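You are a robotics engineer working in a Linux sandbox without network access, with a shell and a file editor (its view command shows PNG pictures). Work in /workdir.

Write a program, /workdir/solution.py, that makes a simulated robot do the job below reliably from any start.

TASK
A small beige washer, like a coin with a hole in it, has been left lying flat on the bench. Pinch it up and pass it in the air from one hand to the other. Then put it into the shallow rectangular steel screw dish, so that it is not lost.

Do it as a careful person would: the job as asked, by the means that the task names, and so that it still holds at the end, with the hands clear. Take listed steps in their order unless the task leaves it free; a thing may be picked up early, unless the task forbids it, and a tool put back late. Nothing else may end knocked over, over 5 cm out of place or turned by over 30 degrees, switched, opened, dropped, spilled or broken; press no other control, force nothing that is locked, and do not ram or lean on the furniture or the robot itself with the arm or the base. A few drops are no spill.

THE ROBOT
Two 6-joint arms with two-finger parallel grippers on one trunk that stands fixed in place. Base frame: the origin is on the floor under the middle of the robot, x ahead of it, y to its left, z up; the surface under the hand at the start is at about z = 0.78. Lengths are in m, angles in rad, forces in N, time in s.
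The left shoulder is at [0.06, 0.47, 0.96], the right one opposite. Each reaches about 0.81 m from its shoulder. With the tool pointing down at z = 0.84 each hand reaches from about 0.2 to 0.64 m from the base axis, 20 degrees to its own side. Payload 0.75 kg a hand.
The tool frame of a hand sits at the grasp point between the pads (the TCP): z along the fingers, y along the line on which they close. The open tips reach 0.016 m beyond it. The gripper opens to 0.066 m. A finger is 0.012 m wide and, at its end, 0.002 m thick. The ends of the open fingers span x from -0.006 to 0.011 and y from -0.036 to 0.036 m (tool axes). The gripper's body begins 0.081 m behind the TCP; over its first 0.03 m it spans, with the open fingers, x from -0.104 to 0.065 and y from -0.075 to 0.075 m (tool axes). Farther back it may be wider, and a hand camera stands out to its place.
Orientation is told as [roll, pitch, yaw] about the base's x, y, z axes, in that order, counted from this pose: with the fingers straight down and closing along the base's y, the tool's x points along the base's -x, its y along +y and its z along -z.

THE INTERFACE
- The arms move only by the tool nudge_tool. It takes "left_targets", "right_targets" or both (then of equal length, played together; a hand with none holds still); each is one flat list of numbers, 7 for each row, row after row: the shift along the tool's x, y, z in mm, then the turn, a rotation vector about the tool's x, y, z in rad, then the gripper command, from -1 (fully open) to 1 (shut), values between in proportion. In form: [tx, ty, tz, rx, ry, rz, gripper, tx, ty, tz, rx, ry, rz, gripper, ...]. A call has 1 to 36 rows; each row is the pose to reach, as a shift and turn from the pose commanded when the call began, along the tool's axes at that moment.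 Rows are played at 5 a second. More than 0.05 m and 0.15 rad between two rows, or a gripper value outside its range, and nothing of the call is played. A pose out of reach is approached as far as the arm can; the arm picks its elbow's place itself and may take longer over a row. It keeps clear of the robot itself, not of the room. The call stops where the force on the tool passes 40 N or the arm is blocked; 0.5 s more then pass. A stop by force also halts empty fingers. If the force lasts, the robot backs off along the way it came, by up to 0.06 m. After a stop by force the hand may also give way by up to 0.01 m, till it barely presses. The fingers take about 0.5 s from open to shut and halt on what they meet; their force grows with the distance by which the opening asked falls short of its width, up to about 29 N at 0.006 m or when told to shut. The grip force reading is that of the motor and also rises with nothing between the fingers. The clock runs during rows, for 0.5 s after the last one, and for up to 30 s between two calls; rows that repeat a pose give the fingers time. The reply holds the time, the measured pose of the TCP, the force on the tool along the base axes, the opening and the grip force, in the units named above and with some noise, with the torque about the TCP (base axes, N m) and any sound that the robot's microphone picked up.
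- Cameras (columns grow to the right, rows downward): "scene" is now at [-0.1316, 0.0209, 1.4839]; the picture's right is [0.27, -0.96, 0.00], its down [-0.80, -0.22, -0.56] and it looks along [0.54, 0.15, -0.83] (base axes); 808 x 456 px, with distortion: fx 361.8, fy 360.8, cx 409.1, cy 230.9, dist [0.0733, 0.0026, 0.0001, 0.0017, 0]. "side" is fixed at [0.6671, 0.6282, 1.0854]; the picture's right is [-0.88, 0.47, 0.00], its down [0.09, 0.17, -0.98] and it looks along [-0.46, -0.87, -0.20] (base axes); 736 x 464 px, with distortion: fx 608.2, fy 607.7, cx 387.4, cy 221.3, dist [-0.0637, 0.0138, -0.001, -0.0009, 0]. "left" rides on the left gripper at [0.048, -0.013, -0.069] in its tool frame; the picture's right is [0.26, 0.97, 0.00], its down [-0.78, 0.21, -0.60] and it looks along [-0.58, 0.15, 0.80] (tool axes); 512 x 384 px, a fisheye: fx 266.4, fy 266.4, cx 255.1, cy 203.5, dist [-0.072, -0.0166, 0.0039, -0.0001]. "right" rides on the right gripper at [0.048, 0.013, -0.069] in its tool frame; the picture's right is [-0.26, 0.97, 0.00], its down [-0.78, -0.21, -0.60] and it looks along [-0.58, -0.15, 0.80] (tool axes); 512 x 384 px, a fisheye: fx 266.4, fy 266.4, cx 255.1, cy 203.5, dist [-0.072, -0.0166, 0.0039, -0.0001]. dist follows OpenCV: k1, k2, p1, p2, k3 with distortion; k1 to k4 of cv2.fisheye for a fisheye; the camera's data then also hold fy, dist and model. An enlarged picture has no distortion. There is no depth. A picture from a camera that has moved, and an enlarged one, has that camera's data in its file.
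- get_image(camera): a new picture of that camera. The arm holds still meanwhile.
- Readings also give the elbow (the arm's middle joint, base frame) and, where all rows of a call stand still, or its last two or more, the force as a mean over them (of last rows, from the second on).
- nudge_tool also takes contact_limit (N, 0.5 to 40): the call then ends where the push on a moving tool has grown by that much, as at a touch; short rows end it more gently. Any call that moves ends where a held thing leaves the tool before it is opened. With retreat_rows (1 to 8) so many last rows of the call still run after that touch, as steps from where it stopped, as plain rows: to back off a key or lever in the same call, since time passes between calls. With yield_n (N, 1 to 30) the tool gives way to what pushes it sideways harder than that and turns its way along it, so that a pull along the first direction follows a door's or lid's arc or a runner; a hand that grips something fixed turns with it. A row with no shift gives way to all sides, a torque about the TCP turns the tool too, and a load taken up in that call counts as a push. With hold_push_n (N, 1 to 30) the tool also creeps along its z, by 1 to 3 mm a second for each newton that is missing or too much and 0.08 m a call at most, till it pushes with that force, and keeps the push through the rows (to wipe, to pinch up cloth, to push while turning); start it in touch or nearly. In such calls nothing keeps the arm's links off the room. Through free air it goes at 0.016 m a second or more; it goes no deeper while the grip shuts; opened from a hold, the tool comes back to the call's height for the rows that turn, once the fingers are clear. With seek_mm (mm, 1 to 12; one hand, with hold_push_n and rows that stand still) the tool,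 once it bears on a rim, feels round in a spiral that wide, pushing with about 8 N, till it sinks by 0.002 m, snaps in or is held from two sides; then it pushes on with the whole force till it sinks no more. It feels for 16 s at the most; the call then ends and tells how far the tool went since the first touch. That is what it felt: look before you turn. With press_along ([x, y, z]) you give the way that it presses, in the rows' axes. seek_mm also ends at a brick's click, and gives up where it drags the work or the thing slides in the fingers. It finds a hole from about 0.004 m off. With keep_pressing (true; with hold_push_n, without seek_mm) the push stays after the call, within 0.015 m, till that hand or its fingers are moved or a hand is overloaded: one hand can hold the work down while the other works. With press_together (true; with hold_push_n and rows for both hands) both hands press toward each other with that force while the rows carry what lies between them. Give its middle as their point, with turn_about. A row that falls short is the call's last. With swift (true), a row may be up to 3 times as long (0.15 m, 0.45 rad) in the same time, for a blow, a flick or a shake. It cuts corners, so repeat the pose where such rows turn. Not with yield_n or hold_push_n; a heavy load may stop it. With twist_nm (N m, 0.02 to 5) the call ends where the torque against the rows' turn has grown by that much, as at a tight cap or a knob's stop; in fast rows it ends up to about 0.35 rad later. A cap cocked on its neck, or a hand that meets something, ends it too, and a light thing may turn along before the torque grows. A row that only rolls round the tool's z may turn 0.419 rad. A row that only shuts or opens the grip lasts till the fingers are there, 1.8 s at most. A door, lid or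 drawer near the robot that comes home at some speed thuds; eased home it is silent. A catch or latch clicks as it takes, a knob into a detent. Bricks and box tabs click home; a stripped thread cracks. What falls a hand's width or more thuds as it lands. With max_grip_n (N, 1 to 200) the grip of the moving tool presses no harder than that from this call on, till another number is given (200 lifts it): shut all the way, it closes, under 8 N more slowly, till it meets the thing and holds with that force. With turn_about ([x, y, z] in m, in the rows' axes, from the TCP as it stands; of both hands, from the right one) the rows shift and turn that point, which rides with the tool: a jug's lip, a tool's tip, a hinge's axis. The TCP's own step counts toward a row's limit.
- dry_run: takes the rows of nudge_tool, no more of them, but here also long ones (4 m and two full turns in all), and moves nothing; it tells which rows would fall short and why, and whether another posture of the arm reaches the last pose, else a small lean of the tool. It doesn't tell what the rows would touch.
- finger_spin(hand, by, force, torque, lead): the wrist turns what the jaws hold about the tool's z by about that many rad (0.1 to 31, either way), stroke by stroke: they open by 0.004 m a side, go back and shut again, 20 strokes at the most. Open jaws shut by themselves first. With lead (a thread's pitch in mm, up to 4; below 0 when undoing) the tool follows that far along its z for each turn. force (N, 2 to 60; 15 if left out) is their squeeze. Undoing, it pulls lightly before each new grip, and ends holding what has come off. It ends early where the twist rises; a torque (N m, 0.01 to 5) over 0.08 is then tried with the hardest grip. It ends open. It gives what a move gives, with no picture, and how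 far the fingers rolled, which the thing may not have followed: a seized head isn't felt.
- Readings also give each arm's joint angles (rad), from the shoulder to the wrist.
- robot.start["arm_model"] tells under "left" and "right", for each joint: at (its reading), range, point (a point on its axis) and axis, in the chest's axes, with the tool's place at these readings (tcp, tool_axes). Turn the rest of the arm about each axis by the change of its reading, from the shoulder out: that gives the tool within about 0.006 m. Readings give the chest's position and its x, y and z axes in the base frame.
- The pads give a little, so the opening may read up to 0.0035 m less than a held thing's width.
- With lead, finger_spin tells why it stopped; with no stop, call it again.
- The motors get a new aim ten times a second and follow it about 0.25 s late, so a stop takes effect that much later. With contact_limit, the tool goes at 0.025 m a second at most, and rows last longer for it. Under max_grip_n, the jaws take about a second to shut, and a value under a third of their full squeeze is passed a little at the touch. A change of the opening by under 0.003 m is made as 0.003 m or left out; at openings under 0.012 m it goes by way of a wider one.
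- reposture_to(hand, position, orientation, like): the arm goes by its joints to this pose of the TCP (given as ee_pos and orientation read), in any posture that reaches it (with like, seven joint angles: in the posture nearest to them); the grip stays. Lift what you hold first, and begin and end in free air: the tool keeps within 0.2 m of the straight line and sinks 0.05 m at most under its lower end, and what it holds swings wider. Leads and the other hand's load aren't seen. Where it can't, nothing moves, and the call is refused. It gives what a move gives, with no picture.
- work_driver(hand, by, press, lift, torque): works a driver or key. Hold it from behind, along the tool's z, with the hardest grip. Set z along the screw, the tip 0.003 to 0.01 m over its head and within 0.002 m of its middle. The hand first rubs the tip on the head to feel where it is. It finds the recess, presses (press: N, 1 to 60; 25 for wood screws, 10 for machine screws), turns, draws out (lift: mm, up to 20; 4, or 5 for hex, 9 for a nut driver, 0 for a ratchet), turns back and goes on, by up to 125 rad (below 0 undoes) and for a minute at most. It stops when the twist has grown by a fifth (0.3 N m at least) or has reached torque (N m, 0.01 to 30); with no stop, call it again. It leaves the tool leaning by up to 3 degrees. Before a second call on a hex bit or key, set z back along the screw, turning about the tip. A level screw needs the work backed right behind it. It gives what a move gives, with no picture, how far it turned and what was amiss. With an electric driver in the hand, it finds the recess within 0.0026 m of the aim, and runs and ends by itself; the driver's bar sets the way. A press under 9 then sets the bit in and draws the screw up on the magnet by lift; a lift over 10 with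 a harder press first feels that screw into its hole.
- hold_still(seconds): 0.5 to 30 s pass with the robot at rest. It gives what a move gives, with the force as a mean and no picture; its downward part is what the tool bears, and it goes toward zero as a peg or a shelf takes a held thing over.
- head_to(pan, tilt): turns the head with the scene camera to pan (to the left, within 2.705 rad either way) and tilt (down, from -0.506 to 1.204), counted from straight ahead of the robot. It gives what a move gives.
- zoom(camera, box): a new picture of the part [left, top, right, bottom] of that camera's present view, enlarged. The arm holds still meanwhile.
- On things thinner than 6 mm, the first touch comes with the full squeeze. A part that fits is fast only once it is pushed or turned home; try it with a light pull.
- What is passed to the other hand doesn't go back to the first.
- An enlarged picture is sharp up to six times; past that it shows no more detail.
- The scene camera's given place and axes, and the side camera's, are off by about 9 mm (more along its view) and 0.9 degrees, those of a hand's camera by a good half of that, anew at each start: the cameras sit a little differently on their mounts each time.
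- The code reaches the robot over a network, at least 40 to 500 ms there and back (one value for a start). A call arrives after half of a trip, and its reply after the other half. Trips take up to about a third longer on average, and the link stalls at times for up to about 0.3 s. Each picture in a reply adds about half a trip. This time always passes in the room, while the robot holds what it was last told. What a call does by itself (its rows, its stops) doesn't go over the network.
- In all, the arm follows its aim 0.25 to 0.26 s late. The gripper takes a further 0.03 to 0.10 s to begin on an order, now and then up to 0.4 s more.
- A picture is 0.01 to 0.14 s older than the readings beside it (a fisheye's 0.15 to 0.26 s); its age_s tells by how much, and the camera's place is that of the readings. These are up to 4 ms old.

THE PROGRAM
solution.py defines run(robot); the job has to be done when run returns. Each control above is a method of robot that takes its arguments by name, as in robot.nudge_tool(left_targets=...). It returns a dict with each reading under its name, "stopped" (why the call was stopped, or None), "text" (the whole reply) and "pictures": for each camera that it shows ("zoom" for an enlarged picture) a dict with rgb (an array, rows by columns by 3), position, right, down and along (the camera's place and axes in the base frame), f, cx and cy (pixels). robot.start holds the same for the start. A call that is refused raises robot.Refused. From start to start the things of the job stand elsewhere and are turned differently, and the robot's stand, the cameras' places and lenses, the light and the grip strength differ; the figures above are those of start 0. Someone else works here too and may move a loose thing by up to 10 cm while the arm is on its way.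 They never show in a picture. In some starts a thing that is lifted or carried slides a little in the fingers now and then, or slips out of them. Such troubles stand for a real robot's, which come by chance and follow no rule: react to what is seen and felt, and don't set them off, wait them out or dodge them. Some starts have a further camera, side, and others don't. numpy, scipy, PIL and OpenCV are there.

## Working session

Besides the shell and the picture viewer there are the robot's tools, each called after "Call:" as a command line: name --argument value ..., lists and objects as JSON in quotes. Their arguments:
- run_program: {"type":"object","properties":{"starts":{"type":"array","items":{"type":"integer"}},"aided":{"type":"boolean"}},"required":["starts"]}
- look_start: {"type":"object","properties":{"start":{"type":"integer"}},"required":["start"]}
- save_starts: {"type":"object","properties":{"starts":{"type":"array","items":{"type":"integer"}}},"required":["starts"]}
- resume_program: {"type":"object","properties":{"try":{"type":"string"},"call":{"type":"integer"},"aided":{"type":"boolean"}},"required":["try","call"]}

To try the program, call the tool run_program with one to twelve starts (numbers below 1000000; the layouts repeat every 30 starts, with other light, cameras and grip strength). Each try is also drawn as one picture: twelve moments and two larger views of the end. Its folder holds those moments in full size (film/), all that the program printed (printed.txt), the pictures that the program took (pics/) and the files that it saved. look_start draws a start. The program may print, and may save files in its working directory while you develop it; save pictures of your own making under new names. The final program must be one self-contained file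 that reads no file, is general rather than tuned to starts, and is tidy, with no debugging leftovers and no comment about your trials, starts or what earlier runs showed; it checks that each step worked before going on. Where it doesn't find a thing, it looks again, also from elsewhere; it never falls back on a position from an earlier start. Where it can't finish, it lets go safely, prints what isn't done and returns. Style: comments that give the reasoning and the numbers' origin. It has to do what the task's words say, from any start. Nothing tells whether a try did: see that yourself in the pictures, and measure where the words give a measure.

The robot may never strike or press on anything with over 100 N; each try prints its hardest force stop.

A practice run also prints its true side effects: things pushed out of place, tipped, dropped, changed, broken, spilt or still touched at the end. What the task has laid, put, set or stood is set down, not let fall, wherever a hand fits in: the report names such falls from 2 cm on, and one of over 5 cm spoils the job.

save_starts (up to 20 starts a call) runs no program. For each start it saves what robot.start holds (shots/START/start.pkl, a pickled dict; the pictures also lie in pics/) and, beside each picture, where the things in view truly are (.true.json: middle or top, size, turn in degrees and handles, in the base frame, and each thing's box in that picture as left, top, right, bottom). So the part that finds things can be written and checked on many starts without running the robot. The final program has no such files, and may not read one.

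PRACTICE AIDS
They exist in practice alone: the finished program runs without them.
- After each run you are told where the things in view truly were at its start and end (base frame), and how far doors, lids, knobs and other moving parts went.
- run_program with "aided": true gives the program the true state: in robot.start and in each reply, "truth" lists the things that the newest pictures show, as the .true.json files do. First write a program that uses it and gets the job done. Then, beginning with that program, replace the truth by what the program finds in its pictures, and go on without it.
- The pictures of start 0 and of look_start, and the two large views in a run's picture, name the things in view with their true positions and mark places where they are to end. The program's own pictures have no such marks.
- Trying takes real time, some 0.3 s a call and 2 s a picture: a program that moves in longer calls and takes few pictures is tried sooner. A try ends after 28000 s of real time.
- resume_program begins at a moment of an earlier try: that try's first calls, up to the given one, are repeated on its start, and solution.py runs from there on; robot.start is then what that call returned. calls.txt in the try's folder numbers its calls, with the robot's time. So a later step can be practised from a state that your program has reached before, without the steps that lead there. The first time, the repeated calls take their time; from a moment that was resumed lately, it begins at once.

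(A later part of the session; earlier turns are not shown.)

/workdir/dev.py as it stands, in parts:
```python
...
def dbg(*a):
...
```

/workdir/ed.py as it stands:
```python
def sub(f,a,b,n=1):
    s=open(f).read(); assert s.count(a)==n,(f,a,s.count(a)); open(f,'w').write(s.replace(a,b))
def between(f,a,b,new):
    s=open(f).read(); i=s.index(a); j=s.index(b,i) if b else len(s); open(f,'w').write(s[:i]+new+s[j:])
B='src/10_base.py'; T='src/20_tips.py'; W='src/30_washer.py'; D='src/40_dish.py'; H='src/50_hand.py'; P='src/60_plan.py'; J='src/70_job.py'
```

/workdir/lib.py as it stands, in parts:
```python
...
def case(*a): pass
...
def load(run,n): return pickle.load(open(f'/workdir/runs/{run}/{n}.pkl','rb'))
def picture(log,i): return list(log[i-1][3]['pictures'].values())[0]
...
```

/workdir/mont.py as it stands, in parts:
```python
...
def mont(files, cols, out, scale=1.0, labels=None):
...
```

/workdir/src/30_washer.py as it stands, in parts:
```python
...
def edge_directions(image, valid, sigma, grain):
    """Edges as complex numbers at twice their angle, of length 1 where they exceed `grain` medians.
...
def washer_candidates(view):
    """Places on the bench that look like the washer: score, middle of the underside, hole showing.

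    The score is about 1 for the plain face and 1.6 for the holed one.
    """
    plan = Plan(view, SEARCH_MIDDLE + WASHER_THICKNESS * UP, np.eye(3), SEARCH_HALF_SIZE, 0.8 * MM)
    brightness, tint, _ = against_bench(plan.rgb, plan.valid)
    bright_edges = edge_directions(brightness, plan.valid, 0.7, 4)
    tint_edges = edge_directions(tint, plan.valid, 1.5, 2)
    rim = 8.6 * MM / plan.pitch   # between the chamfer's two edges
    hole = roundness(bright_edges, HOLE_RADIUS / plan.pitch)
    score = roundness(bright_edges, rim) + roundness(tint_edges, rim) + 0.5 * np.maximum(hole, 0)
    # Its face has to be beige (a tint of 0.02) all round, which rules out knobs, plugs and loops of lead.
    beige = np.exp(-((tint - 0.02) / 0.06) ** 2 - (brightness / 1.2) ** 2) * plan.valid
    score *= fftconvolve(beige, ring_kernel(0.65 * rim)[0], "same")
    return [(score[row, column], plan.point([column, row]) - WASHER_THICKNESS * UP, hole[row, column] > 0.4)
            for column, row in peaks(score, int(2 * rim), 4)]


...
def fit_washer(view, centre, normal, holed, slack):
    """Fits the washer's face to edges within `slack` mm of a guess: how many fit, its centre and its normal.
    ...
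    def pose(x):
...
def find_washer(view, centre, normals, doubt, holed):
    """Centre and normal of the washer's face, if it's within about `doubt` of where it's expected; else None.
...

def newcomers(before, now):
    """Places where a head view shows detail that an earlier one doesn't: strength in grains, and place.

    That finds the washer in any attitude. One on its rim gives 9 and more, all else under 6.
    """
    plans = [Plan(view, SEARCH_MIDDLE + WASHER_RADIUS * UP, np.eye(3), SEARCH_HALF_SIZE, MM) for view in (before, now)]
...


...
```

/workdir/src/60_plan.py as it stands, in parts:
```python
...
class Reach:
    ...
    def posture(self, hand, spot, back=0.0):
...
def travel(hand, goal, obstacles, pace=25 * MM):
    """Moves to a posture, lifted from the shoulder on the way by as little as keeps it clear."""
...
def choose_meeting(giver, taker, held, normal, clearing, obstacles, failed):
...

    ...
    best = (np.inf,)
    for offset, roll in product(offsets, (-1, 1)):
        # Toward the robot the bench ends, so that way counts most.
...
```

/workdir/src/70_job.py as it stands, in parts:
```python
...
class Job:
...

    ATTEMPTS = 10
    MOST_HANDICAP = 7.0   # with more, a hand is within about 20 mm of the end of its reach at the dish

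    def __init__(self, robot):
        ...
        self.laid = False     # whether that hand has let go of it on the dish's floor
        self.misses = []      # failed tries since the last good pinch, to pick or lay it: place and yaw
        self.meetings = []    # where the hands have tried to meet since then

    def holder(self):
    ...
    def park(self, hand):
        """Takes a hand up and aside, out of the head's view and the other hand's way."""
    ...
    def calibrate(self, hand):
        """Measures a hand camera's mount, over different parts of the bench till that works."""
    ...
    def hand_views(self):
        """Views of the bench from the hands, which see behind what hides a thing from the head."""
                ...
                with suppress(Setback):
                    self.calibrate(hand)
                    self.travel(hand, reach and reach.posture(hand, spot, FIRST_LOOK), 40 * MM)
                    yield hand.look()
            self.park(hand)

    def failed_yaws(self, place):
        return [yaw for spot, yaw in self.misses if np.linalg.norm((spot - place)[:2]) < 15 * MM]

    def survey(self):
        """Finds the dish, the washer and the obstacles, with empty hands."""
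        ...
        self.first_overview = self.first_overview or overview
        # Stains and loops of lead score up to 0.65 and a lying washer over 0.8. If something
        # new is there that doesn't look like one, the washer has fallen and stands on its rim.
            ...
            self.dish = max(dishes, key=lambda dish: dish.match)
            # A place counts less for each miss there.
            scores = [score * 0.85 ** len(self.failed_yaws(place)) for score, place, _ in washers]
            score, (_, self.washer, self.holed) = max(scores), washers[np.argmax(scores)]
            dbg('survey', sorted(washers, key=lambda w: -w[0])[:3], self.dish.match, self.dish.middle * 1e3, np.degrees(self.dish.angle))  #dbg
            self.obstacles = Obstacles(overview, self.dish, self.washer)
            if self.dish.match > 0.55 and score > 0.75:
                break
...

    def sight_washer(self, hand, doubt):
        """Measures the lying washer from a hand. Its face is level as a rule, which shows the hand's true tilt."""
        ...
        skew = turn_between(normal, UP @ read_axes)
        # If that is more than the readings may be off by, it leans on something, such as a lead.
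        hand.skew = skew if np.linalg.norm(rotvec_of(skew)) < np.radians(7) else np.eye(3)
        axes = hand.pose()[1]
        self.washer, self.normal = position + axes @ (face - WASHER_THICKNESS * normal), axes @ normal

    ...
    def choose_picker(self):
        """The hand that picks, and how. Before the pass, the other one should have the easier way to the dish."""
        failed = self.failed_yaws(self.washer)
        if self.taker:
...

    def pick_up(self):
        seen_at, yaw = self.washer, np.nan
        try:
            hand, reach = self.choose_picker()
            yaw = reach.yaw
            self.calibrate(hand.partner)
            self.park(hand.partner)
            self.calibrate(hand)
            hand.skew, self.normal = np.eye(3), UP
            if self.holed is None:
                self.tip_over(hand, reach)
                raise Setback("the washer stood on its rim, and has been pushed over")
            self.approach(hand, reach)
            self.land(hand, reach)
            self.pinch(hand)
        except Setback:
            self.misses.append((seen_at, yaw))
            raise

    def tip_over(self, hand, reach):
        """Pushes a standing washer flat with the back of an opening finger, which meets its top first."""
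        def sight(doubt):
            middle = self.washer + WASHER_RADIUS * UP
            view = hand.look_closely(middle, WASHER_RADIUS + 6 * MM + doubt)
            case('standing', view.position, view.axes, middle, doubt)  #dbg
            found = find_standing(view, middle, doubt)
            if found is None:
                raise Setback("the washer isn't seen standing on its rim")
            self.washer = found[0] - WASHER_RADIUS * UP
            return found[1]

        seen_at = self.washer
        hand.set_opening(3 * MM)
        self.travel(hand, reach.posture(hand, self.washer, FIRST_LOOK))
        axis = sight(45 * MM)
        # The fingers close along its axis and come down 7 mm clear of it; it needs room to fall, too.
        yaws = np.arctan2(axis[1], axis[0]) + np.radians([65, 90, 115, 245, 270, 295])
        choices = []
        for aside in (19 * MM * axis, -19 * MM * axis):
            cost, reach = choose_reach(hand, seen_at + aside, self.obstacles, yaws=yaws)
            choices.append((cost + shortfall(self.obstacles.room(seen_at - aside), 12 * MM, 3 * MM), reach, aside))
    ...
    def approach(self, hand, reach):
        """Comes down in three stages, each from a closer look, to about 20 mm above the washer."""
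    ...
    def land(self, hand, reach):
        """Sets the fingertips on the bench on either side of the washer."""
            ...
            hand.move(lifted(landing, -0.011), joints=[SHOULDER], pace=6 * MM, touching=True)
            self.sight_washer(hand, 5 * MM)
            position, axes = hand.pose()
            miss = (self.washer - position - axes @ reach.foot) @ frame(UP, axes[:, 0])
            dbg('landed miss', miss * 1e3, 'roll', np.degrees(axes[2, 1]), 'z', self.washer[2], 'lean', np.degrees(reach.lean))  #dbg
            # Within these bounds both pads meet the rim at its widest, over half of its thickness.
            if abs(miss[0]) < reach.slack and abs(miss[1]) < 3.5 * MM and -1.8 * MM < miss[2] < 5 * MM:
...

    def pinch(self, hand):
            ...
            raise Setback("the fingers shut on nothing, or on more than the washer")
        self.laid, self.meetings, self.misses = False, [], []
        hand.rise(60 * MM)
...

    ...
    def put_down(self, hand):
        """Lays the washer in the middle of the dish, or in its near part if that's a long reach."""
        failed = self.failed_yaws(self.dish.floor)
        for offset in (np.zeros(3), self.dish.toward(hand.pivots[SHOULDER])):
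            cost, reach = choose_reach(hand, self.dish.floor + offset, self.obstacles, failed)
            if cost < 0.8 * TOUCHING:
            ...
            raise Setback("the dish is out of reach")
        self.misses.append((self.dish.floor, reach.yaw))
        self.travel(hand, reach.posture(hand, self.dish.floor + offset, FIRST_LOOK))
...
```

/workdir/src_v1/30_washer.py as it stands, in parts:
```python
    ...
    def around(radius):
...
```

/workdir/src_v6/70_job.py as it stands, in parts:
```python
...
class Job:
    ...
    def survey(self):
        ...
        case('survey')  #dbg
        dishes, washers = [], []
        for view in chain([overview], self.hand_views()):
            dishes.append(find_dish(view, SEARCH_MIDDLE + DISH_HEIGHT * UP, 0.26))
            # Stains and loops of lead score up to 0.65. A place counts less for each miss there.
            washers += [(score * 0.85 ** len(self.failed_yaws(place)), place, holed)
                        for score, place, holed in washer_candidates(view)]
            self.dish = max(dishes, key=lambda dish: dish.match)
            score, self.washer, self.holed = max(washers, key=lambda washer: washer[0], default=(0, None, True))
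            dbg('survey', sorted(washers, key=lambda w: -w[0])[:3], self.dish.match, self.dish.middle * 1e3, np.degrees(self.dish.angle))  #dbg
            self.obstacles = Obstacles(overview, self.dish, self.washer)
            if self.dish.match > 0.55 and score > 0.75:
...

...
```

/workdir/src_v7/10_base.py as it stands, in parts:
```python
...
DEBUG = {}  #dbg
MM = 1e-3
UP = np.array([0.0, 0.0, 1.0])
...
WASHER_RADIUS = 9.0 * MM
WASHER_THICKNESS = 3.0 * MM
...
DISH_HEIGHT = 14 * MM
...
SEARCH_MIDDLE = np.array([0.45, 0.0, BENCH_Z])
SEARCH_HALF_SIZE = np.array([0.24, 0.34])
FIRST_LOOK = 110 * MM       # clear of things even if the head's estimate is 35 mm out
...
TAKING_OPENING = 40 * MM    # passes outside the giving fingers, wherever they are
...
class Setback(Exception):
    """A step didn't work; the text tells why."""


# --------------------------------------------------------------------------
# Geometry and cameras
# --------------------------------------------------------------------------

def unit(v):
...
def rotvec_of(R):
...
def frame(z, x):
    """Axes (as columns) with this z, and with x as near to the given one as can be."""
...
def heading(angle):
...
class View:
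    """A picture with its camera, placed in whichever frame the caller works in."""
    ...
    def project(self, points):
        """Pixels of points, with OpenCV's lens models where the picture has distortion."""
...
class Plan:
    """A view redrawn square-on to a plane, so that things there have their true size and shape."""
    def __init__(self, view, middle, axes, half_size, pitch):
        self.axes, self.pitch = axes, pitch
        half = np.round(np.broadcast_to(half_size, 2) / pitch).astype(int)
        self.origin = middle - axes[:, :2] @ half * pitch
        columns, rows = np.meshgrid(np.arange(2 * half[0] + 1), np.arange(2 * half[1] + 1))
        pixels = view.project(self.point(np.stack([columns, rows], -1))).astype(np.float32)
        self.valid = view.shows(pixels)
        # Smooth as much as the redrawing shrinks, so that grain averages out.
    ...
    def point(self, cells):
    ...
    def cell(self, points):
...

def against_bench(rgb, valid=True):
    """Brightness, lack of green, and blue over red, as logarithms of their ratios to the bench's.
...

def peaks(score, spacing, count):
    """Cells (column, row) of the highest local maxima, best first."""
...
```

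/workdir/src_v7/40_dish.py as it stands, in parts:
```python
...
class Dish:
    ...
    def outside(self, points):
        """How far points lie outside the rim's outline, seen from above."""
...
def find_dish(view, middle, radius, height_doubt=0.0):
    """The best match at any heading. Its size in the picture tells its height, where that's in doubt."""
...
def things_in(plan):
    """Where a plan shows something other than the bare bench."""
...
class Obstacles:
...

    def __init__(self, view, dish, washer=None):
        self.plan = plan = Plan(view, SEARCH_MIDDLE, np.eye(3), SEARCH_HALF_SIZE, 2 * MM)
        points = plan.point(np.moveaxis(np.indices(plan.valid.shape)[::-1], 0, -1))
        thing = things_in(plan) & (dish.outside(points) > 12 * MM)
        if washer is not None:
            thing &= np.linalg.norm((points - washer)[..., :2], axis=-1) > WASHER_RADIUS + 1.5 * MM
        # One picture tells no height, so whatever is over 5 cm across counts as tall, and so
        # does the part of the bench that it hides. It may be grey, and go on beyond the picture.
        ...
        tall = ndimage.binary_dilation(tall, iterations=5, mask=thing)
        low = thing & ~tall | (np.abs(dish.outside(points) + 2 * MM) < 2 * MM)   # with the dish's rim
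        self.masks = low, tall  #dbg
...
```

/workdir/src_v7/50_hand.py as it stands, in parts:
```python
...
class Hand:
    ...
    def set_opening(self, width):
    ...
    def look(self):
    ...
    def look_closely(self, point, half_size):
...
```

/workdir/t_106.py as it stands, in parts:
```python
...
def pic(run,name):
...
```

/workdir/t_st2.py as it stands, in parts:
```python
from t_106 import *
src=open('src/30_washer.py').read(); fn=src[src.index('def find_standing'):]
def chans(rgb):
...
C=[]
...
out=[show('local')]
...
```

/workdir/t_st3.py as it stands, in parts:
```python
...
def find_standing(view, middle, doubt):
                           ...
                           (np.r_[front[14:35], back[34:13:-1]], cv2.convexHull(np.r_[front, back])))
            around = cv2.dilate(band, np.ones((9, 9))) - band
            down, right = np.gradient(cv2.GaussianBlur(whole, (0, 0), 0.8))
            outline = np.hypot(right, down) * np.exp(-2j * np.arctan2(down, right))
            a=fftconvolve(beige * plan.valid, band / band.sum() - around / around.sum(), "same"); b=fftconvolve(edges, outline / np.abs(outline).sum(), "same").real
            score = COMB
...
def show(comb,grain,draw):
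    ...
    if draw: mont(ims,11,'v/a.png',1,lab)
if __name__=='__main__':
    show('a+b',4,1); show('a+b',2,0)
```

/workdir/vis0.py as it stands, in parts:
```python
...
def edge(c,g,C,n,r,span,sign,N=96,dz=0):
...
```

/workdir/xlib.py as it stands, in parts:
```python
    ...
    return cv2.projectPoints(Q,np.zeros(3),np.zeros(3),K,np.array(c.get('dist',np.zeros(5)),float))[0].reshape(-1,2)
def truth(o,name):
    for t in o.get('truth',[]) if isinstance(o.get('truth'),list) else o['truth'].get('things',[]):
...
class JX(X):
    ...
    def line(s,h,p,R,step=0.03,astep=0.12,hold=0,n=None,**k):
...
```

View /workdir/v/a.png

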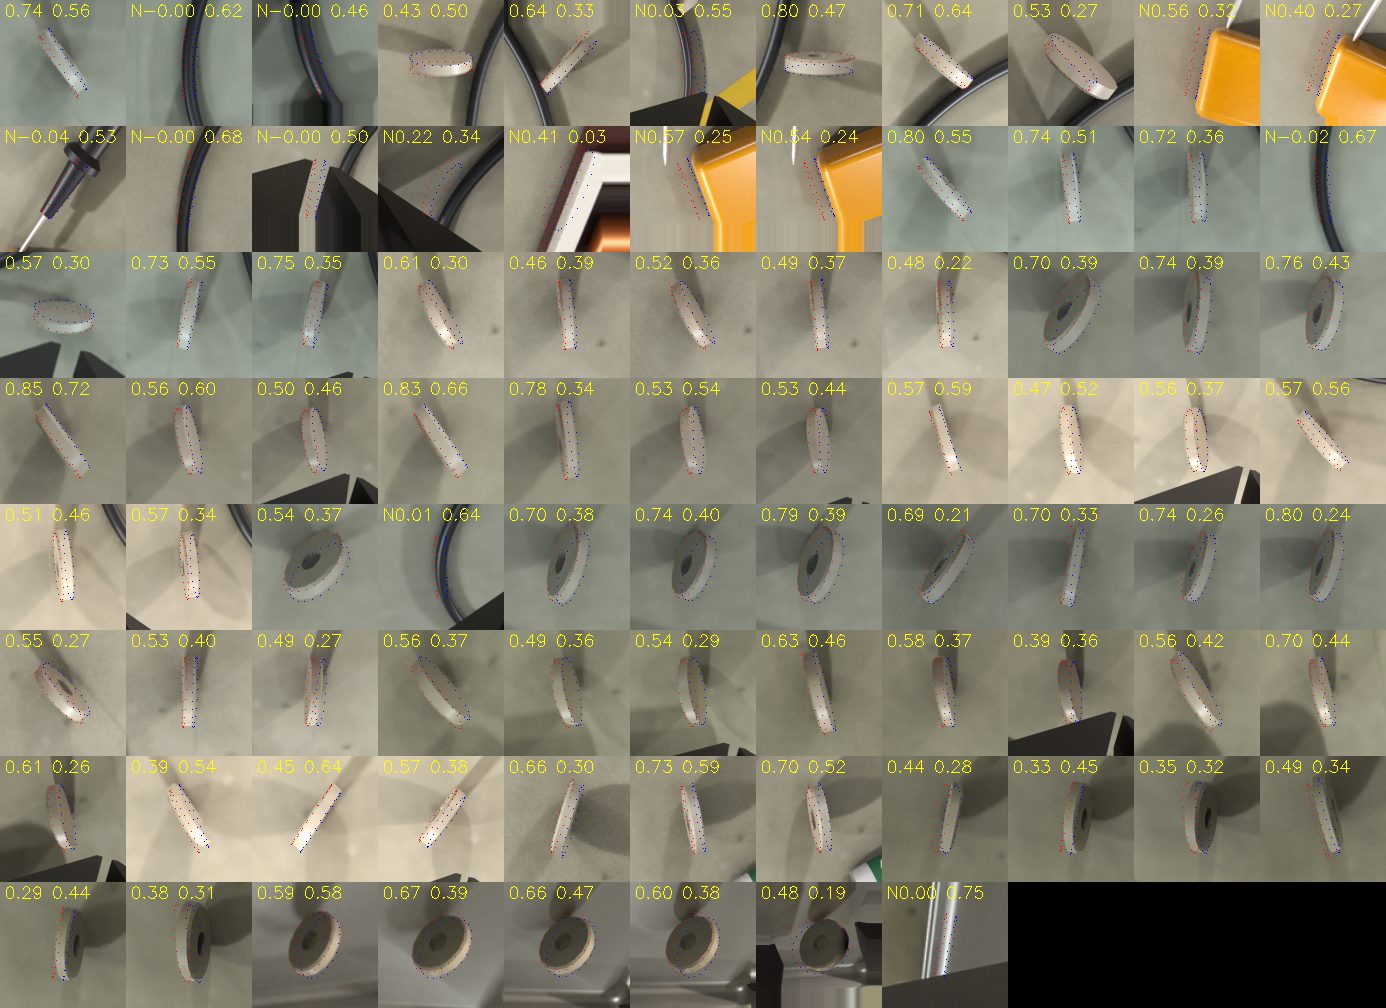

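```bash
cd /workdir && cat > t_st4.py <<'E'
exec(open('t_st3.py').read().split("if __name__")[0])
show('np.sqrt(np.maximum(a,0)*np.maximum(b,0))',4,0)
show('np.sqrt(np.maximum(a,0)*np.maximum(b,0))',2,0)
FN=FN.replace("around = cv2.dilate(band, np.ones((9, 9))) - band","around = cv2.dilate(band, np.ones((9, 9))) - band\n            ends=cv2.line(np.zeros((81,81)),*map(tuple,((front[[12,36]]*1.5-front[[36,12]]*0.5)/16).astype(int).tolist()),1,7)*(1-cv2.dilate(whole,np.ones((7,7))))\n").replace("around / around.sum(),","around / around.sum() - 0.5*ends/ends.sum(),")
show('np.sqrt(np.maximum(a,0)*np.maximum(b,0))',2,0)
E
python3 t_st4.py
```

```text
np.sqrt(np.maximum(a,0)*np.maximum(b,0)) 4 pos [0.2  0.24 0.3  0.31 0.32 0.33 0.34 0.34 0.35 0.36] neg [0.42 0.42 0.39 0.36 0.33 0.28 0.27 0.24 0.2  0.2  0.14 0.12 0.08 0.08 0.04]
np.sqrt(np.maximum(a,0)*np.maximum(b,0)) 2 pos [0.36 0.36 0.37 0.37 0.37 0.38 0.39 0.39 0.4  0.4 ] neg [0.47 0.46 0.44 0.39 0.34 0.34 0.29 0.26 0.25 0.22 0.15 0.14 0.08 0.08 0.05]
np.sqrt(np.maximum(a,0)*np.maximum(b,0)) 2 pos [0.36 0.36 0.37 0.37 0.38 0.39 0.39 0.4  0.4  0.41] neg [0.45 0.45 0.43 0.38 0.35 0.34 0.28 0.26 0.23 0.21 0.15 0.14 0.08 0.08 0.05]
```

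```bash
cd /workdir && python3 - <<'E'
from ed import *
between(B,'def against_bench(','def peaks(','''def colours(plan):
    """Brightness, lack of green, and blue over red, as logarithms."""
    log = np.log(plan.rgb + 10)
    return np.array([log.mean(-1), log @ np.float32([0.5, -1, 0.5]), log[..., 2] - log[..., 0]])


def against_bench(plan, bench=None):
    """A plan's colours less the bench's, which is olive and fills most of it, or of the second plan.

    Shadows and the camera's colour cast hardly change the last two.
    """
    bench = bench or plan
    reference = colours(bench)[:, bench.valid]
    lit = reference[0] >= np.median(reference[0])
    return colours(plan) - np.median(reference[:, lit], 1)[:, None, None]


''')
sub(W,'against_bench(plan.rgb, plan.valid)','against_bench(plan)')
sub(D,'against_bench(plan.rgb, plan.valid)','against_bench(plan)')
between(W,'def newcomers(',None,'''def newcomers(before, now, dish):
    """Places where a head view shows detail that an earlier one doesn't, the strongest first.

    That finds the washer in any attitude. On its rim it gives 9 times the grain and more, all else under 6.
    """
    plans = [Plan(view, SEARCH_MIDDLE + WASHER_RADIUS * UP, np.eye(3), SEARCH_HALF_SIZE, MM) for view in (before, now)]
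    # The arms' shadows shift a little too, but are soft.
    old, new = (cv2.GaussianBlur(plan.grey, (0, 0), 1) - cv2.GaussianBlur(plan.grey, (0, 0), 3) for plan in plans)
    plan = plans[1]
    # Glints on the dark fan come and go, and the dish may have been nudged.
    steady = cv2.medianBlur(np.uint8(plan.grey), 31) > 0.5 * np.median(plan.grey)
    steady &= plan.valid & (np.abs(dish.outside(plan.points()) + 4 * MM) > 12 * MM)
    gain = np.minimum(np.abs(new - old), np.abs(new)) ** 2 * (np.abs(new) > np.abs(old)) * steady
    gain = cv2.GaussianBlur(gain, (0, 0), 4)
    dbg('   new', [(np.sqrt(gain[r, c] / np.median(gain)), plan.point([c, r])[:2] * 1e3) for c, r in peaks(gain, 60, 3)])  #dbg
    return [plan.point(cell) - WASHER_RADIUS * UP for cell in peaks(gain - 6 ** 2 * np.median(gain), 60, 3)]


def standing_kernels(axis, sight, pitch):
    """For a washer on its rim as a plan shows it: weights for the band that is its top, and for its outline."""
    circle = WASHER_RADIUS * heading(np.linspace(-np.pi, np.pi, 49))
    faces = np.array([circle + side * WASHER_THICKNESS / 2 * UP for side in (1, -1)]) @ frame(axis, -sight).T
    # Mirrored, as convolving mirrors them again; in sixteenths of a cell.
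    front, back = np.int32(16 * (40 - (faces - faces[..., 2:] * sight / sight[2])[..., :2] / pitch))
    band, whole = (cv2.fillPoly(np.zeros((81, 81)), [outline], 1, shift=4)
                   for outline in (np.r_[front[14:35], back[34:13:-1]], cv2.convexHull(np.r_[front, back])))
    around = cv2.dilate(band, np.ones((9, 9))) - band
    down, right = np.gradient(cv2.GaussianBlur(whole, (0, 0), 0.8))
    steepness = np.hypot(right, down)
    return band / band.sum() - around / around.sum(), steepness / steepness.sum() * np.exp(-2j * np.arctan2(down, right))


def find_standing(view, middle, doubt, bench):
    """Middle and axis of the washer, if it stands on its rim within about `doubt` of there; else None.

    Its faces may be hidden or lit by the bench, so it is told by its tinted top and by its outline.
    """
    for half_size in (WASHER_RADIUS + 6 * MM + doubt, 25 * MM):   # the second time with the true line of sight
        plan, sight = Plan(view, middle, np.eye(3), half_size, 0.5 * MM), middle - view.position
        brightness, tint, blue = ndimage.gaussian_filter(against_bench(plan, bench), (0, 0.8, 0.8))
        # Its tint is 0.015 to 0.03. Leads are darker, and steel is bluer.
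        beige = np.interp(tint, [0.005, 0.015, 0.03, 0.04], [0, 1, 1, 0]) * (brightness > -0.4) * (blue < 0.07)
        cues, best = (beige * plan.valid, edge_directions(plan.grey, plan.valid, 0.9, 2)), (0.0,)
        for axis in heading(np.arange(24) * np.pi / 24):
            top, outline = (np.maximum(fftconvolve(cue, kernel, "same").real, 0)
                            for cue, kernel in zip(cues, standing_kernels(axis, sight, plan.pitch)))
            score = np.sqrt(top * outline)
            if score.max() > best[0]:
                best = score.max(), plan.point(peaks(score, 9, 1)[0]), axis
        if best[0] < 0.28:   # it gives over 0.35, leads and the bare bench under 0.25
            dbg('   standing none', best[0])  #dbg
            DEBUG['standing'] = middle, 0, best[0]  #dbg
            return None
        middle = best[1]
    dbg('   standing', best[0], middle * 1e3, best[2])  #dbg
    DEBUG['standing'] = middle, np.arctan2(best[2][1], best[2][0]), best[0]  #dbg
    return best[1:]
''')
sub(B,'''        self.axes, self.pitch = axes, pitch
        half = np.round(np.broadcast_to(half_size, 2) / pitch).astype(int)
        self.origin = middle - axes[:, :2] @ half * pitch
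        columns, rows = np.meshgrid(np.arange(2 * half[0] + 1), np.arange(2 * half[1] + 1))
        pixels = view.project(self.point(np.stack([columns, rows], -1))).astype(np.float32)
''','''        self.axes, self.pitch = axes, pitch
        half = np.round(np.broadcast_to(half_size, 2) / pitch).astype(int)
        self.origin = middle - axes[:, :2] @ half * pitch
        self.points = self.point(np.stack(np.meshgrid(np.arange(2 * half[0] + 1), np.arange(2 * half[1] + 1)), -1))
        pixels = view.project(self.points).astype(np.float32)
''')
sub(W,'plan.points()','plan.points')
sub(D,'''        points = plan.point(np.moveaxis(np.indices(plan.valid.shape)[::-1], 0, -1))
        thing = things_in(plan) & (dish.outside(points) > 12 * MM)
        if washer is not None:
            thing &= np.linalg.norm((points - washer)[..., :2], axis=-1) > WASHER_RADIUS + 1.5 * MM
''','''        off_dish = dish.outside(plan.points)
        thing = things_in(plan) & (off_dish > 12 * MM)
        thing &= np.linalg.norm((plan.points - washer)[..., :2], axis=-1) > WASHER_RADIUS + 1.5 * MM
''')
sub(D,'dish, washer=None):','dish, washer):')
sub(D,'& (dish.outside(points) > 12 * MM)\n        tall','& (off_dish > 12 * MM)\n        tall')
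sub(D,'np.abs(dish.outside(points) + 2 * MM)','np.abs(off_dish + 2 * MM)')
between(J,'        # Stains and loops of lead score','            # A place counts less','''        dishes, washers = [], []
        for view in chain([overview], self.hand_views()):
            dishes.append(find_dish(view, SEARCH_MIDDLE + DISH_HEIGHT * UP, 0.26))
            self.dish = max(dishes, key=lambda dish: dish.match)
            washers += washer_candidates(view)
            # Stains and loops of lead score up to 0.65 and a lying washer over 0.8. If something
            # new is there that doesn't look like one, the washer has fallen and stands on its rim.
            if view is overview:
                washers += zip((0.78, 0.7, 0.62), newcomers(self.first_overview, view, self.dish), [None] * 3)
''')
sub(J,'''                    self.calibrate(hand)
                    self.travel(hand, reach and''','''                    self.calibrate(hand)
                    hand.set_opening(TAKING_OPENING)
                    self.travel(hand, reach and''')
between(J,'    def pick_up(self):','        # The fingers close along its axis','''    def pick_up(self):
        seen_at, yaw = self.washer, np.nan
        try:
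            hand, reach = self.choose_picker()
            yaw = reach.yaw
            self.calibrate(hand.partner)
            self.park(hand.partner)
            self.calibrate(hand)
            hand.skew, self.normal = np.eye(3), UP
            if self.holed is not None:
                self.approach(hand, reach)
            if self.holed is None or self.is_steep():
                self.tip_over(hand, reach, seen_at)
                raise Setback("the washer stood on its rim, and has been pushed over")
            self.land(hand, reach)
            self.pinch(hand)
        except Setback:
            self.misses.append((seen_at, yaw))
            raise

    def is_steep(self):
        """A lead props it up by 20 degrees at most. Pinched at a steeper slant, it would shoot out."""
        return self.normal[2] < np.cos(np.radians(28))

    def tip_over(self, hand, reach, seen_at):
        """Pushes a standing washer flat with the back of an opening finger, which meets its top first."""
        def sight(doubt):
            middle = self.washer + WASHER_RADIUS * UP
            view = hand.look_closely(middle, WASHER_RADIUS + 6 * MM + doubt)
            case('standing', view.position, view.axes, middle, doubt)  #dbg
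            found = find_standing(view, middle, doubt, bench)
            if found is None:
                raise Setback("the washer isn't seen standing on its rim")
            self.washer = found[0] - WASHER_RADIUS * UP
            return found[1]

        self.washer, bench = seen_at, None
        self.travel(hand, reach.posture(hand, self.washer, FIRST_LOOK))
        hand.set_opening(3 * MM)
        if self.dish.outside(seen_at) < WASHER_RADIUS:   # a close look then shows too little of the bench's colour
            bench = Plan(hand.look(), SEARCH_MIDDLE, np.eye(3), SEARCH_HALF_SIZE, 3 * MM)
        axis = sight(45 * MM)
''')
sub(J,'''            self.sight_washer(hand, 5 * MM)
            position, axes = hand.pose()
''','''            self.sight_washer(hand, 5 * MM)
            if self.is_steep():
                break
            position, axes = hand.pose()
''')
sub(J,'''        self.misses = []      # failed tries since the last good pinch, to pick or lay it: place and yaw
        self.meetings = []    # where the hands have tried to meet since then
''','''        self.misses = []      # failed tries to pick it up since the last good pinch: place and yaw
        self.meetings = []    # where the hands have tried to meet since then
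        self.lay_yaws = []    # and at which yaws the hand has tried to lay it down
''')
sub(J,'self.laid, self.meetings, self.misses = False, [], []','self.laid, self.misses, self.meetings, self.lay_yaws = False, [], [], []')
sub(J,'''        failed = self.failed_yaws(self.dish.floor)
        for offset''','''        for offset''')
sub(J,'self.dish.floor + offset, self.obstacles, failed)','self.dish.floor + offset, self.obstacles, self.lay_yaws)')
sub(J,'self.misses.append((self.dish.floor, reach.yaw))','self.lay_yaws.append(reach.yaw)')
sub(J,'ATTEMPTS = 10','ATTEMPTS = 15')
E
cat > t_st5.py <<'E'
exec(open('t_st2.py').read().split('def show')[0])
R='030_start106'; bench=Plan(View(pic(R,'108_right')),SEARCH_MIDDLE,np.eye(3),SEARCH_HALF_SIZE,3*MM)
S=[]
for ng,v,m,d,r,l in C:
    find_standing(v,m,d,bench if l.endswith('zoom') else None); S.append(DEBUG['standing'][2])
S=np.array(S); N=np.array([c[0] for c in C]); print('pos',np.sort(S[~N])[:10],'neg',np.sort(S[N])[::-1][:15],S[-6:])
first=View(pic(R,'006_zoom')); VERB[0]=True
for n in ('083_zoom','120_zoom','163_zoom','210_zoom'):
    v=View(pic(R,n)); print(len(newcomers(first,v,find_dish(v,SEARCH_MIDDLE + DISH_HEIGHT * UP, 0.26))))
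VERB[0]=False
c,nrm=np.array([0.505,0.044,0.783]),UP
for n,d in (('182_zoom',45),('184_zoom',10),('187_zoom',8),('193_zoom',5)):
    for holed in (False,True):
        v=View(pic(R,n)); m=[x for x in C if x[5]==n][0][2]
        f=find_washer(v,m-[0.003,-0.004,0.004],[nrm],d*MM,holed); print(n,holed,f and np.degrees(np.arccos(f[1][2])))
        if f: g=f
    nrm=g[1]
E
python3 t_st5.py | sed -E 's/np.float[0-9]+//g; s/array//g; s/(\.[0-9]{2})[0-9]+/\1/g'
```

```text
pos [0.26 0.3  0.35 0.37 0.37 0.37 0.38 0.39 0.39 0.39] neg [0.46 0.44 0.44 0.4  0.34 0.26 0.26 0.25 0.24 0.24 0.23 0.17 0.16 0.1  0.08] [0.67 0.57 0.64 0.56 0.3  0.44]
   new [((97.46), ([374.,  68.])), ((3.31), ([334., 118.])), ((2.67), ([ 652., -235.]))]
1
   new [((93.89), ([486.,  55.])), ((3.27), ([334., 118.])), ((2.49), ([259.,  -9.]))]
1
   new [((87.25), ([488.,  51.])), ((10.34), ([513., -50.])), ((3.17), ([333., 117.]))]
2
   new [((20.88), ([531.,  13.])), ((15.63), ([473.,  17.])), ((9.75), ([513., -49.]))]
3
182_zoom False 19.31
182_zoom True None
184_zoom False 23.44
184_zoom True 22.76
187_zoom False 27.52
187_zoom True None
193_zoom False None
193_zoom True 39.42
```

```bash
cd /workdir && python3 - <<'E'
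from ed import *
between(W,'''        if best[0] < 0.28:''',None,'''        middle = best[1]
    dbg('   standing', best[0], middle * 1e3, best[2])  #dbg
    DEBUG['standing'] = middle, np.arctan2(best[2][1], best[2][0]), best[0]  #dbg
    return best[1:] if best[0] > 0.28 else None   # it gives over 0.35, leads and the bare bench under 0.25
''')
sub(W,"plan.valid, 0.9, 2)), (0.0,)","plan.valid, 0.9, 2)), (0.0, middle, UP)")
E
cat > t_mir.py <<'E'
exec(open('t_st2.py').read().split('def show')[0])
def counts(v,c,n,holed):
    s=unit(v.position-c); m=2*(n@s)*s-n; lev=unit(m*[1,1,0]); out=[]
    for nn in (n,m):
        r=[fit_washer(v,c,nn,holed,sl) for sl in (1.0,2.0)]; b=max(r,key=lambda x:x[0]); out.append((int(b[0]),round(np.degrees(np.arccos(b[2][2])))))
    return out
nrm=UP
for n,d in (('182_zoom',45),('184_zoom',10),('187_zoom',8),('193_zoom',5)):
    for holed in (False,True):
        v=View(pic(R,n)); m=[x for x in C if x[5]==n][0][2]
        f=find_washer(v,m-[0.003,-0.004,0.004],[nrm],d*MM,holed)
        if f: g=f; print(n,holed,counts(v,*f,holed),counts(v,*f,True))
    nrm=g[1]
print('standing cases taken for flat')
for ng,v,m,d,r,l in C[:-6]:
    if ng or d<0.04: continue
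    for holed in (False,True):
        f=find_washer(v,m-0.006*UP,[UP],d,holed)
        if f: print(l,holed,counts(v,*f,holed))
print('true lying')
for run in ['029_start0','029_start21','029_start22','031_start103']:
    L=load(run,'log'); o=[]
    for n,k,a in load(run,'cases'):
        if k=='washer' and len(a[3])==1 and a[3][0][2]>0.8:
            v=View(picture(L,n),a[0],a[1]); f=find_washer(v,*a[2:])
            if f: o.append((int(a[5]),*counts(v,*f,a[5])))
    print(run,str(o).replace(' ',''))
E
python3 t_mir.py
```

```text
182_zoom False [(43, 19), (43, 90)] [(37, 18), (66, 90)]
184_zoom False [(62, 23), (65, 90)] [(45, 23), (110, 90)]
184_zoom True [(44, 23), (112, 90)] [(44, 23), (112, 90)]
187_zoom False [(60, 28), (62, 90)] [(24, 27), (108, 90)]
193_zoom True [(34, 39), (96, 90)] [(34, 39), (96, 90)]
standing cases taken for flat
true lying
029_start0 [(1,(86,2),(76,2)),(1,(126,1),(61,48)),(1,(119,0),(47,55)),(1,(114,0),(38,68)),(1,(78,13),(80,13)),(1,(119,13),(65,31)),(1,(113,13),(44,50)),(1,(121,13),(36,60)),(0,(67,3),(70,63))]
029_start21 [(1,(97,0),(97,0)),(1,(129,1),(82,24)),(1,(124,0),(44,51)),(1,(121,0),(44,61)),(0,(58,19),(56,36)),(0,(67,18),(66,45)),(0,(63,19),(61,64)),(0,(57,19),(63,77)),(1,(112,2),(33,60))]
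029_start22 [(1,(107,3),(109,4)),(1,(126,0),(124,1)),(1,(95,1),(56,33)),(1,(118,0),(44,47)),(1,(108,0),(42,59)),(1,(108,0),(22,73)),(1,(86,2),(87,3)),(1,(112,3),(64,16)),(1,(116,1),(64,27)),(1,(105,0),(40,47)),(1,(119,0),(52,41)),(1,(110,1),(43,46)),(0,(67,1),(67,73))]
031_start103 [(1,(97,3),(97,3)),(1,(135,1),(134,1)),(1,(136,2),(135,2)),(1,(133,0),(134,1)),(1,(92,4),(61,37)),(1,(128,0),(52,49)),(1,(123,0),(39,59)),(1,(113,1),(18,76)),(1,(106,4),(70,25)),(1,(119,1),(51,47)),(1,(114,0),(43,57)),(1,(106,0),(18,77)),(1,(87,4),(61,38)),(1,(125,1),(58,46)),(1,(123,0),(38,58)),(1,(106,0),(25,77)),(1,(98,4),(100,4)),(1,(133,1),(73,25)),(1,(127,0),(40,52)),(1,(110,0),(31,61)),(0,(69,3),(69,57))]
```

```bash
cd /workdir && python3 - <<'E'
from ed import *
sub(B,'''    """A step didn't work; the text tells why."""
''','''    """A step didn't work; the text tells why."""


class Upright(Setback):
    """What was taken for the lying washer turns out to stand on its rim."""
''')
between(J,'    def is_steep(self):','    def tip_over(','')
sub(J,'''            if self.is_steep():
                break
''','')
between(J,'    def pick_up(self):','    def tip_over(','''    def pick_up(self):
        seen_at, yaw = self.washer, np.nan
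        try:
            hand, reach = self.choose_picker()
            yaw = reach.yaw
            self.calibrate(hand.partner)
            self.park(hand.partner)
            self.calibrate(hand)
            hand.skew, self.normal = np.eye(3), UP
            if self.holed is not None:
                with suppress(Upright):
                    self.approach(hand, reach)
                    self.land(hand, reach)
                    self.pinch(hand)
                    return
            self.tip_over(hand, reach, seen_at)
            raise Setback("the washer stood on its rim, and has been pushed over")
        except Setback:
            self.misses.append((seen_at, self.holed is None, yaw))
            raise

''')
between(J,'    def failed_yaws(','    def survey(','''    def failed_yaws(self, place, holed):
        """The yaws of the failed tries at a place, on a lying washer or on a standing one."""
        return [yaw for spot, standing, yaw in self.misses
                if np.linalg.norm((spot - place)[:2]) < 15 * MM and standing == (holed is None)]

''')
between(J,'            # A place counts less for each miss there.','            dbg(\'survey\'','''            # A sighting counts less for each miss there.
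            scores = [score * 0.8 ** len(self.failed_yaws(place, holed)) for score, place, holed in washers]
            score, self.washer, self.holed = washers[np.argmax(scores)]
''')
sub(J,'if self.dish.match > 0.55 and score > 0.75:','if self.dish.match > 0.55 and max(scores) > 0.75:')
sub(J,'failed = self.failed_yaws(self.washer)','failed = self.failed_yaws(self.washer, self.holed)')
sub(J,'good pinch: place and yaw','good pinch: place, if it stood, yaw')
between(J,'''        # If that is more than the readings may be off by''','''        axes = hand.pose()[1]
        self.washer, self.normal''','''        tilt = np.degrees(np.linalg.norm(rotvec_of(skew)))
        hand.skew = skew if tilt < 7 else np.eye(3)
        # More than the readings may be off by means that it's propped up; a lead does so by 20 degrees.
        # But a face mirrored about the line of sight looks the same, and that one may be upright.
        sight = unit(hand.mount[0] - face)
        mirrored = read_axes @ (2 * (normal @ sight) * sight - normal)
        dbg('   tilt', tilt, np.degrees(np.arccos(mirrored[2])))  #dbg
        if tilt > 30 or tilt > 7 and abs(mirrored[2]) < np.sin(np.radians(10)):
            raise Upright("the washer doesn't lie flat")
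''')
E
cat >> t_mir.py <<'E'
E
python3 - <<'E'
exec(open('/workdir/t_st2.py').read().split('def show')[0])
nrm=UP
for n,d in (('182_zoom',45),('184_zoom',10),('187_zoom',8),('193_zoom',5)):
    for holed in (False,True):
        v=View(pic(R,n)); m=[x for x in C if x[5]==n][0][2]
        f=find_washer(v,m-[0.003,-0.004,0.004],[nrm],d*MM,holed)
        if f: g=f; s=unit(v.position-f[0]); print(n,np.degrees(np.arccos([f[1][2],(2*(f[1]@s)*s-f[1])[2]])))
    nrm=g[1]
E
python3 t_st5.py | head -1; sed -n '/def survey/,/def sight_dish/p' src/70_job.py
```

```text
182_zoom [19.31 90.07]
184_zoom [23.44 90.68]
184_zoom [22.76 87.36]
187_zoom [27.52 90.87]
193_zoom [39.42 83.99]
pos [0.26 0.3  0.35 0.37 0.37 0.37 0.38 0.39 0.39 0.39] neg [0.46 0.44 0.44 0.4  0.34 0.34 0.28 0.26 0.24 0.22 0.15 0.13 0.08 0.08 0.05] [0.67 0.57 0.64 0.56 0.3  0.44]
    def survey(self):
        """Finds the dish, the washer and the obstacles, with empty hands."""
        for hand in self.hands:
            self.park(hand)
        overview = self.head_view()
        case('survey')  #dbg
        self.first_overview = self.first_overview or overview
        dishes, washers = [], []
        for view in chain([overview], self.hand_views()):
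            dishes.append(find_dish(view, SEARCH_MIDDLE + DISH_HEIGHT * UP, 0.26))
            self.dish = max(dishes, key=lambda dish: dish.match)
            washers += washer_candidates(view)
            # Stains and loops of lead score up to 0.65 and a lying washer over 0.8. If something
            # new is there that doesn't look like one, the washer has fallen and stands on its rim.
            if view is overview:
                washers += zip((0.78, 0.7, 0.62), newcomers(self.first_overview, view, self.dish), [None] * 3)
            # A sighting counts less for each miss there.
            scores = [score * 0.8 ** len(self.failed_yaws(place, holed)) for score, place, holed in washers]
            score, self.washer, self.holed = washers[np.argmax(scores)]
            dbg('survey', sorted(washers, key=lambda w: -w[0])[:3], self.dish.match, self.dish.middle * 1e3, np.degrees(self.dish.angle))  #dbg
            self.obstacles = Obstacles(overview, self.dish, self.washer)
            if self.dish.match > 0.55 and max(scores) > 0.75:
                break
        if self.dish.match < 0.45 or score < 0.5:
            raise Setback(f"the {'washer' if score < 0.5 else 'dish'} isn't to be seen")

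    def sight_washer(self, hand, doubt):
        """Measures the lying washer from a hand. Its face is level as a rule, which shows the hand's true tilt."""
        found = hand.measure_washer(self.washer + WASHER_THICKNESS * self.normal, self.normal, doubt, self.holed)
        if found is None:
            raise Setback("the washer is no longer where it was")
        (position, axes), read_axes = hand.pose(), hand.read_pose()[1]
        face, normal = (found[0] - position) @ axes, found[1] @ axes
        skew = turn_between(normal, UP @ read_axes)
        tilt = np.degrees(np.linalg.norm(rotvec_of(skew)))
        hand.skew = skew if tilt < 7 else np.eye(3)
        # More than the readings may be off by means that it's propped up; a lead does so by 20 degrees.
        # But a face mirrored about the line of sight looks the same, and that one may be upright.
        sight = unit(hand.mount[0] - face)
        mirrored = read_axes @ (2 * (normal @ sight) * sight - normal)
        dbg('   tilt', tilt, np.degrees(np.arccos(mirrored[2])))  #dbg
        if tilt > 30 or tilt > 7 and abs(mirrored[2]) < np.sin(np.radians(10)):
            raise Upright("the washer doesn't lie flat")
        axes = hand.pose()[1]
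        self.washer, self.normal = position + axes @ (face - WASHER_THICKNESS * normal), axes @ normal

    def sight_dish(self, hand):
```

```bash
cd /workdir && python3 - <<'E'
from ed import *
sub(J,'tilt > 30 or tilt > 7 and','tilt > 30 or tilt > 10 and')
E
cat > t_st6.py <<'E'
exec(open('t_st2.py').read().split('def show')[0])
src=open('src/30_washer.py').read(); fn=src[src.index('def find_standing'):]
bench=Plan(View(pic(R,'108_right')),SEARCH_MIDDLE,np.eye(3),SEARCH_HALF_SIZE,3*MM)
for name,f in (('now',fn),('br-0.55',fn.replace('> -0.4','> -0.55')),('blur1.2',fn.replace('(0, 0.8, 0.8)','(0, 1.2, 1.2)'))):
    exec(f); S=[]
    for ng,v,m,d,r,l in C:
        find_standing(v,m,d,bench if l.endswith('zoom') else None); S.append(DEBUG['standing'][2])
    S=np.array(S); N=np.array([c[0] for c in C]); print(name,[(C[i][5],round(float(S[i]),2)) for i in np.argsort(S+9*N)[:5]],'neg',np.sort(S[N])[::-1][:15])
E
python3 t_st6.py; cat t_skew.py | head -20
```

```text
now [('0278 183', 0.26), ('193_zoom', 0.3), ('031103 50', 0.35), ('02612 86', 0.37), ('0278 152', 0.37)] neg [0.46 0.44 0.44 0.4  0.34 0.34 0.28 0.26 0.24 0.22 0.15 0.13 0.08 0.08 0.05]
br-0.55 [('0278 183', 0.23), ('0268 47', 0.24), ('0278 46', 0.33), ('193_zoom', 0.33), ('031103 50', 0.36)] neg [0.46 0.45 0.44 0.4  0.39 0.34 0.34 0.3  0.26 0.25 0.22 0.19 0.16 0.16 0.14]
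blur1.2 [('0268 47', 0.23), ('0278 183', 0.27), ('193_zoom', 0.3), ('0278 46', 0.32), ('02612 86', 0.35)] neg [0.42 0.41 0.4  0.35 0.34 0.34 0.3  0.26 0.25 0.25 0.23 0.16 0.15 0.09 0.04]
from lib import *
import re
# tilt of the washer's normal in the read frame, at each sighting of the pick
for d in sorted(glob.glob('runs/'+sys.argv[1]+'*')):
    run=d[5:]; L=load(run,'log'); T=open(d+'/dbg.txt').read().split('\n')
    cases={n:a for n,k,a in load(run,'cases') if k=='washer'}
    out=[]; R=dict(load(run,'start')); i=0
    for l in T:
        m=re.match(r'\[(\d+)\]\s+seen \(',l)
        if 'SETBACK' in l or 'lifted' in l: 
            if out and out[-1]!='|': out.append('|')
        if not m: continue
        n=int(m[1]); a=cases[n]
        if abs(a[3][0][2]-1)>1e-6 or abs(a[4]-0.02)<1e-6: continue
        while i<n: R.update(L[i][3]); i+=1
        v=re.findall(r'array\(\[([^\]]*)\]',l); nrm=np.radians([float(x) for x in v[1].split(',')])
        h=L[n-1][2]['camera']; A=Rotation.from_euler('xyz',R[h+'_orientation']).as_matrix()@FINGERS_DOWN
        out.append('%.0f%s'%(np.degrees(np.arccos(np.clip((A@nrm)[2]/np.linalg.norm(nrm),-1,1))),'' if a[5] else 'p'))
    print(run,' '.join(out))
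```

```bash
cd /workdir && cat > t_st7.py <<'E'
exec(open('t_st2.py').read().split('def show')[0])
ims=[];lab=[]
for ng,v,m,d,r,l in C:
    if l in ('0278 183','0268 47','0278 46','02612 86','0278 152'):
        find_standing(v,m,d,None); mm,ang,s=DEBUG['standing']
        im=np.ascontiguousarray(v.picture['rgb'][...,::-1]).copy(); t_=np.linspace(0,6.28,24)[:,None]
        for p in v.project(mm+WASHER_RADIUS*(np.cos(t_)*heading(ang+np.pi/2)+np.sin(t_)*UP)): cv2.circle(im,tuple(int(x) for x in np.round(np.clip(p,-9,2000))),1,(0,0,255),-1)
        ims.append(cv2.resize(im,(270,270),interpolation=cv2.INTER_AREA)); lab.append('%s %.2f'%(l,s))
mont(ims,5,'v/a.png',1,lab)
E
python3 t_st7.py
```

```text
(no output)
```

View /workdir/v/a.png

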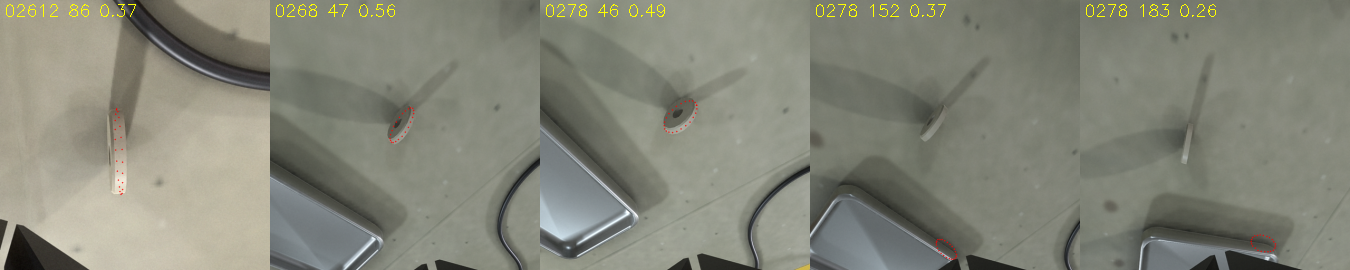

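```bash
cd /workdir && cat > t_st8.py <<'E'
exec(open('t_st3.py').read().split("def show")[0])
exec(FN.replace('COMB','a+b').replace('GRAIN','4').replace('def find_standing','def truth'))
bench=Plan(View(pic(R,'108_right')),SEARCH_MIDDLE,np.eye(3),SEARCH_HALF_SIZE,3*MM)
res={}
for ng,v,m,d,r,l in C:
    REF=r; WIDE=l.endswith('zoom'); truth(v,m,d); T=DEBUG['standing'][0]
    plan,sight=Plan(v,m,np.eye(3),WASHER_RADIUS+6*MM+d,0.5*MM),m-v.position
    br,tint,blue=ndimage.gaussian_filter(against_bench(plan,bench if WIDE else None),(0,0.8,0.8))
    beige=np.interp(tint,[0.005,0.015,0.03,0.04],[0,1,1,0])*(br>-0.4)*(blue<0.07)*plan.valid
    E=edge_directions(plan.grey,plan.valid,0.9,2); near=(np.linalg.norm((plan.points-T)[...,:2],axis=-1)<12*MM)&(not ng)
    steel=ndimage.binary_opening((blue>0.09)&(tint>0.025)&(br>-0.7)&plan.valid,iterations=2)
    if WIDE: edge=ndimage.binary_opening(~steel&(br>-0.7),iterations=24)
    else: edge=steel
    far=ndimage.distance_transform_edt(~edge)>(16 if not WIDE else 8) if edge.any() else np.ones(br.shape)
    M={}
    for axis in heading(np.arange(24)*np.pi/24):
        k1,k2=standing_kernels(axis,sight,plan.pitch)
        a=np.maximum(fftconvolve(beige,k1,'same'),0); b=np.maximum(fftconvolve(E,k2,'same').real,0); a2=np.maximum(fftconvolve(beige*far,k1,'same'),0)
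        def alone(s):
            sh=np.array([axis[0],-axis[1]])*42; w=ndimage.maximum_filter(s,5)
            return s-np.maximum(ndimage.shift(w,sh,order=0),ndimage.shift(w,-sh,order=0))
        for k,s in dict(a=a,sq=np.sqrt(a*b),ab3=a*(b+0.6),sq_al=alone(np.sqrt(a*b)),ab3_al=alone(a*(b+0.6)),sq_far=np.sqrt(a2*b),ab3_far=a2*(b+0.6)).items(): M[k]=np.maximum(M.get(k,0),s)
    for k,s in M.items(): res.setdefault(k,[]).append((s[near].max() if near.any() else np.nan,s[~near].max(),l))
for k,r in res.items():
    t=np.array([x[0] for x in r]); f=np.array([x[1] for x in r]); P=~np.isnan(t); o=np.argsort(np.where(P,t/f,99))[:4]
    print(k,'true min',np.sort(t[P])[:3],'false max',np.sort(f[P])[::-1][:5],'neg',np.sort(f[~P])[::-1][:7],[(r[i][2],round(float(t[i]/f[i]),2)) for i in o])
E
python3 t_st8.py
```

```text
Traceback (most recent call last):
  File "/workdir/t_st8.py", line 1, in <module>
    exec(open('t_st3.py').read().split("def show")[0])
    ~~~~^^^^^^^^^^^^^^^^^^^^^^^^^^^^^^^^^^^^^^^^^^^^^^
  File "<string>", line 1
    exec(open('t_st2.py').read().split('
                                       ^
SyntaxError: unterminated string literal (detected at line 1)
```

```bash
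cd /workdir && sed -i "1s/.*/exec(open('t_st3.py').read().split('\\\\ndef show')[0])/" t_st8.py && python3 t_st8.py
```

```text
Traceback (most recent call last):
  File "/workdir/t_st8.py", line 6, in <module>
    REF=r; WIDE=l.endswith('zoom'); truth(v,m,d); T=DEBUG['standing'][0]
                                    ~~~~~^^^^^^^
  File "<string>", line 7, in truth
  File "/workdir/src/10_base.py", line 173, in against_bench
    bench = bench or plan
            ^^^^^^^^^^^^^
ValueError: The truth value of an array with more than one element is ambiguous. Use a.any() or a.all()
```

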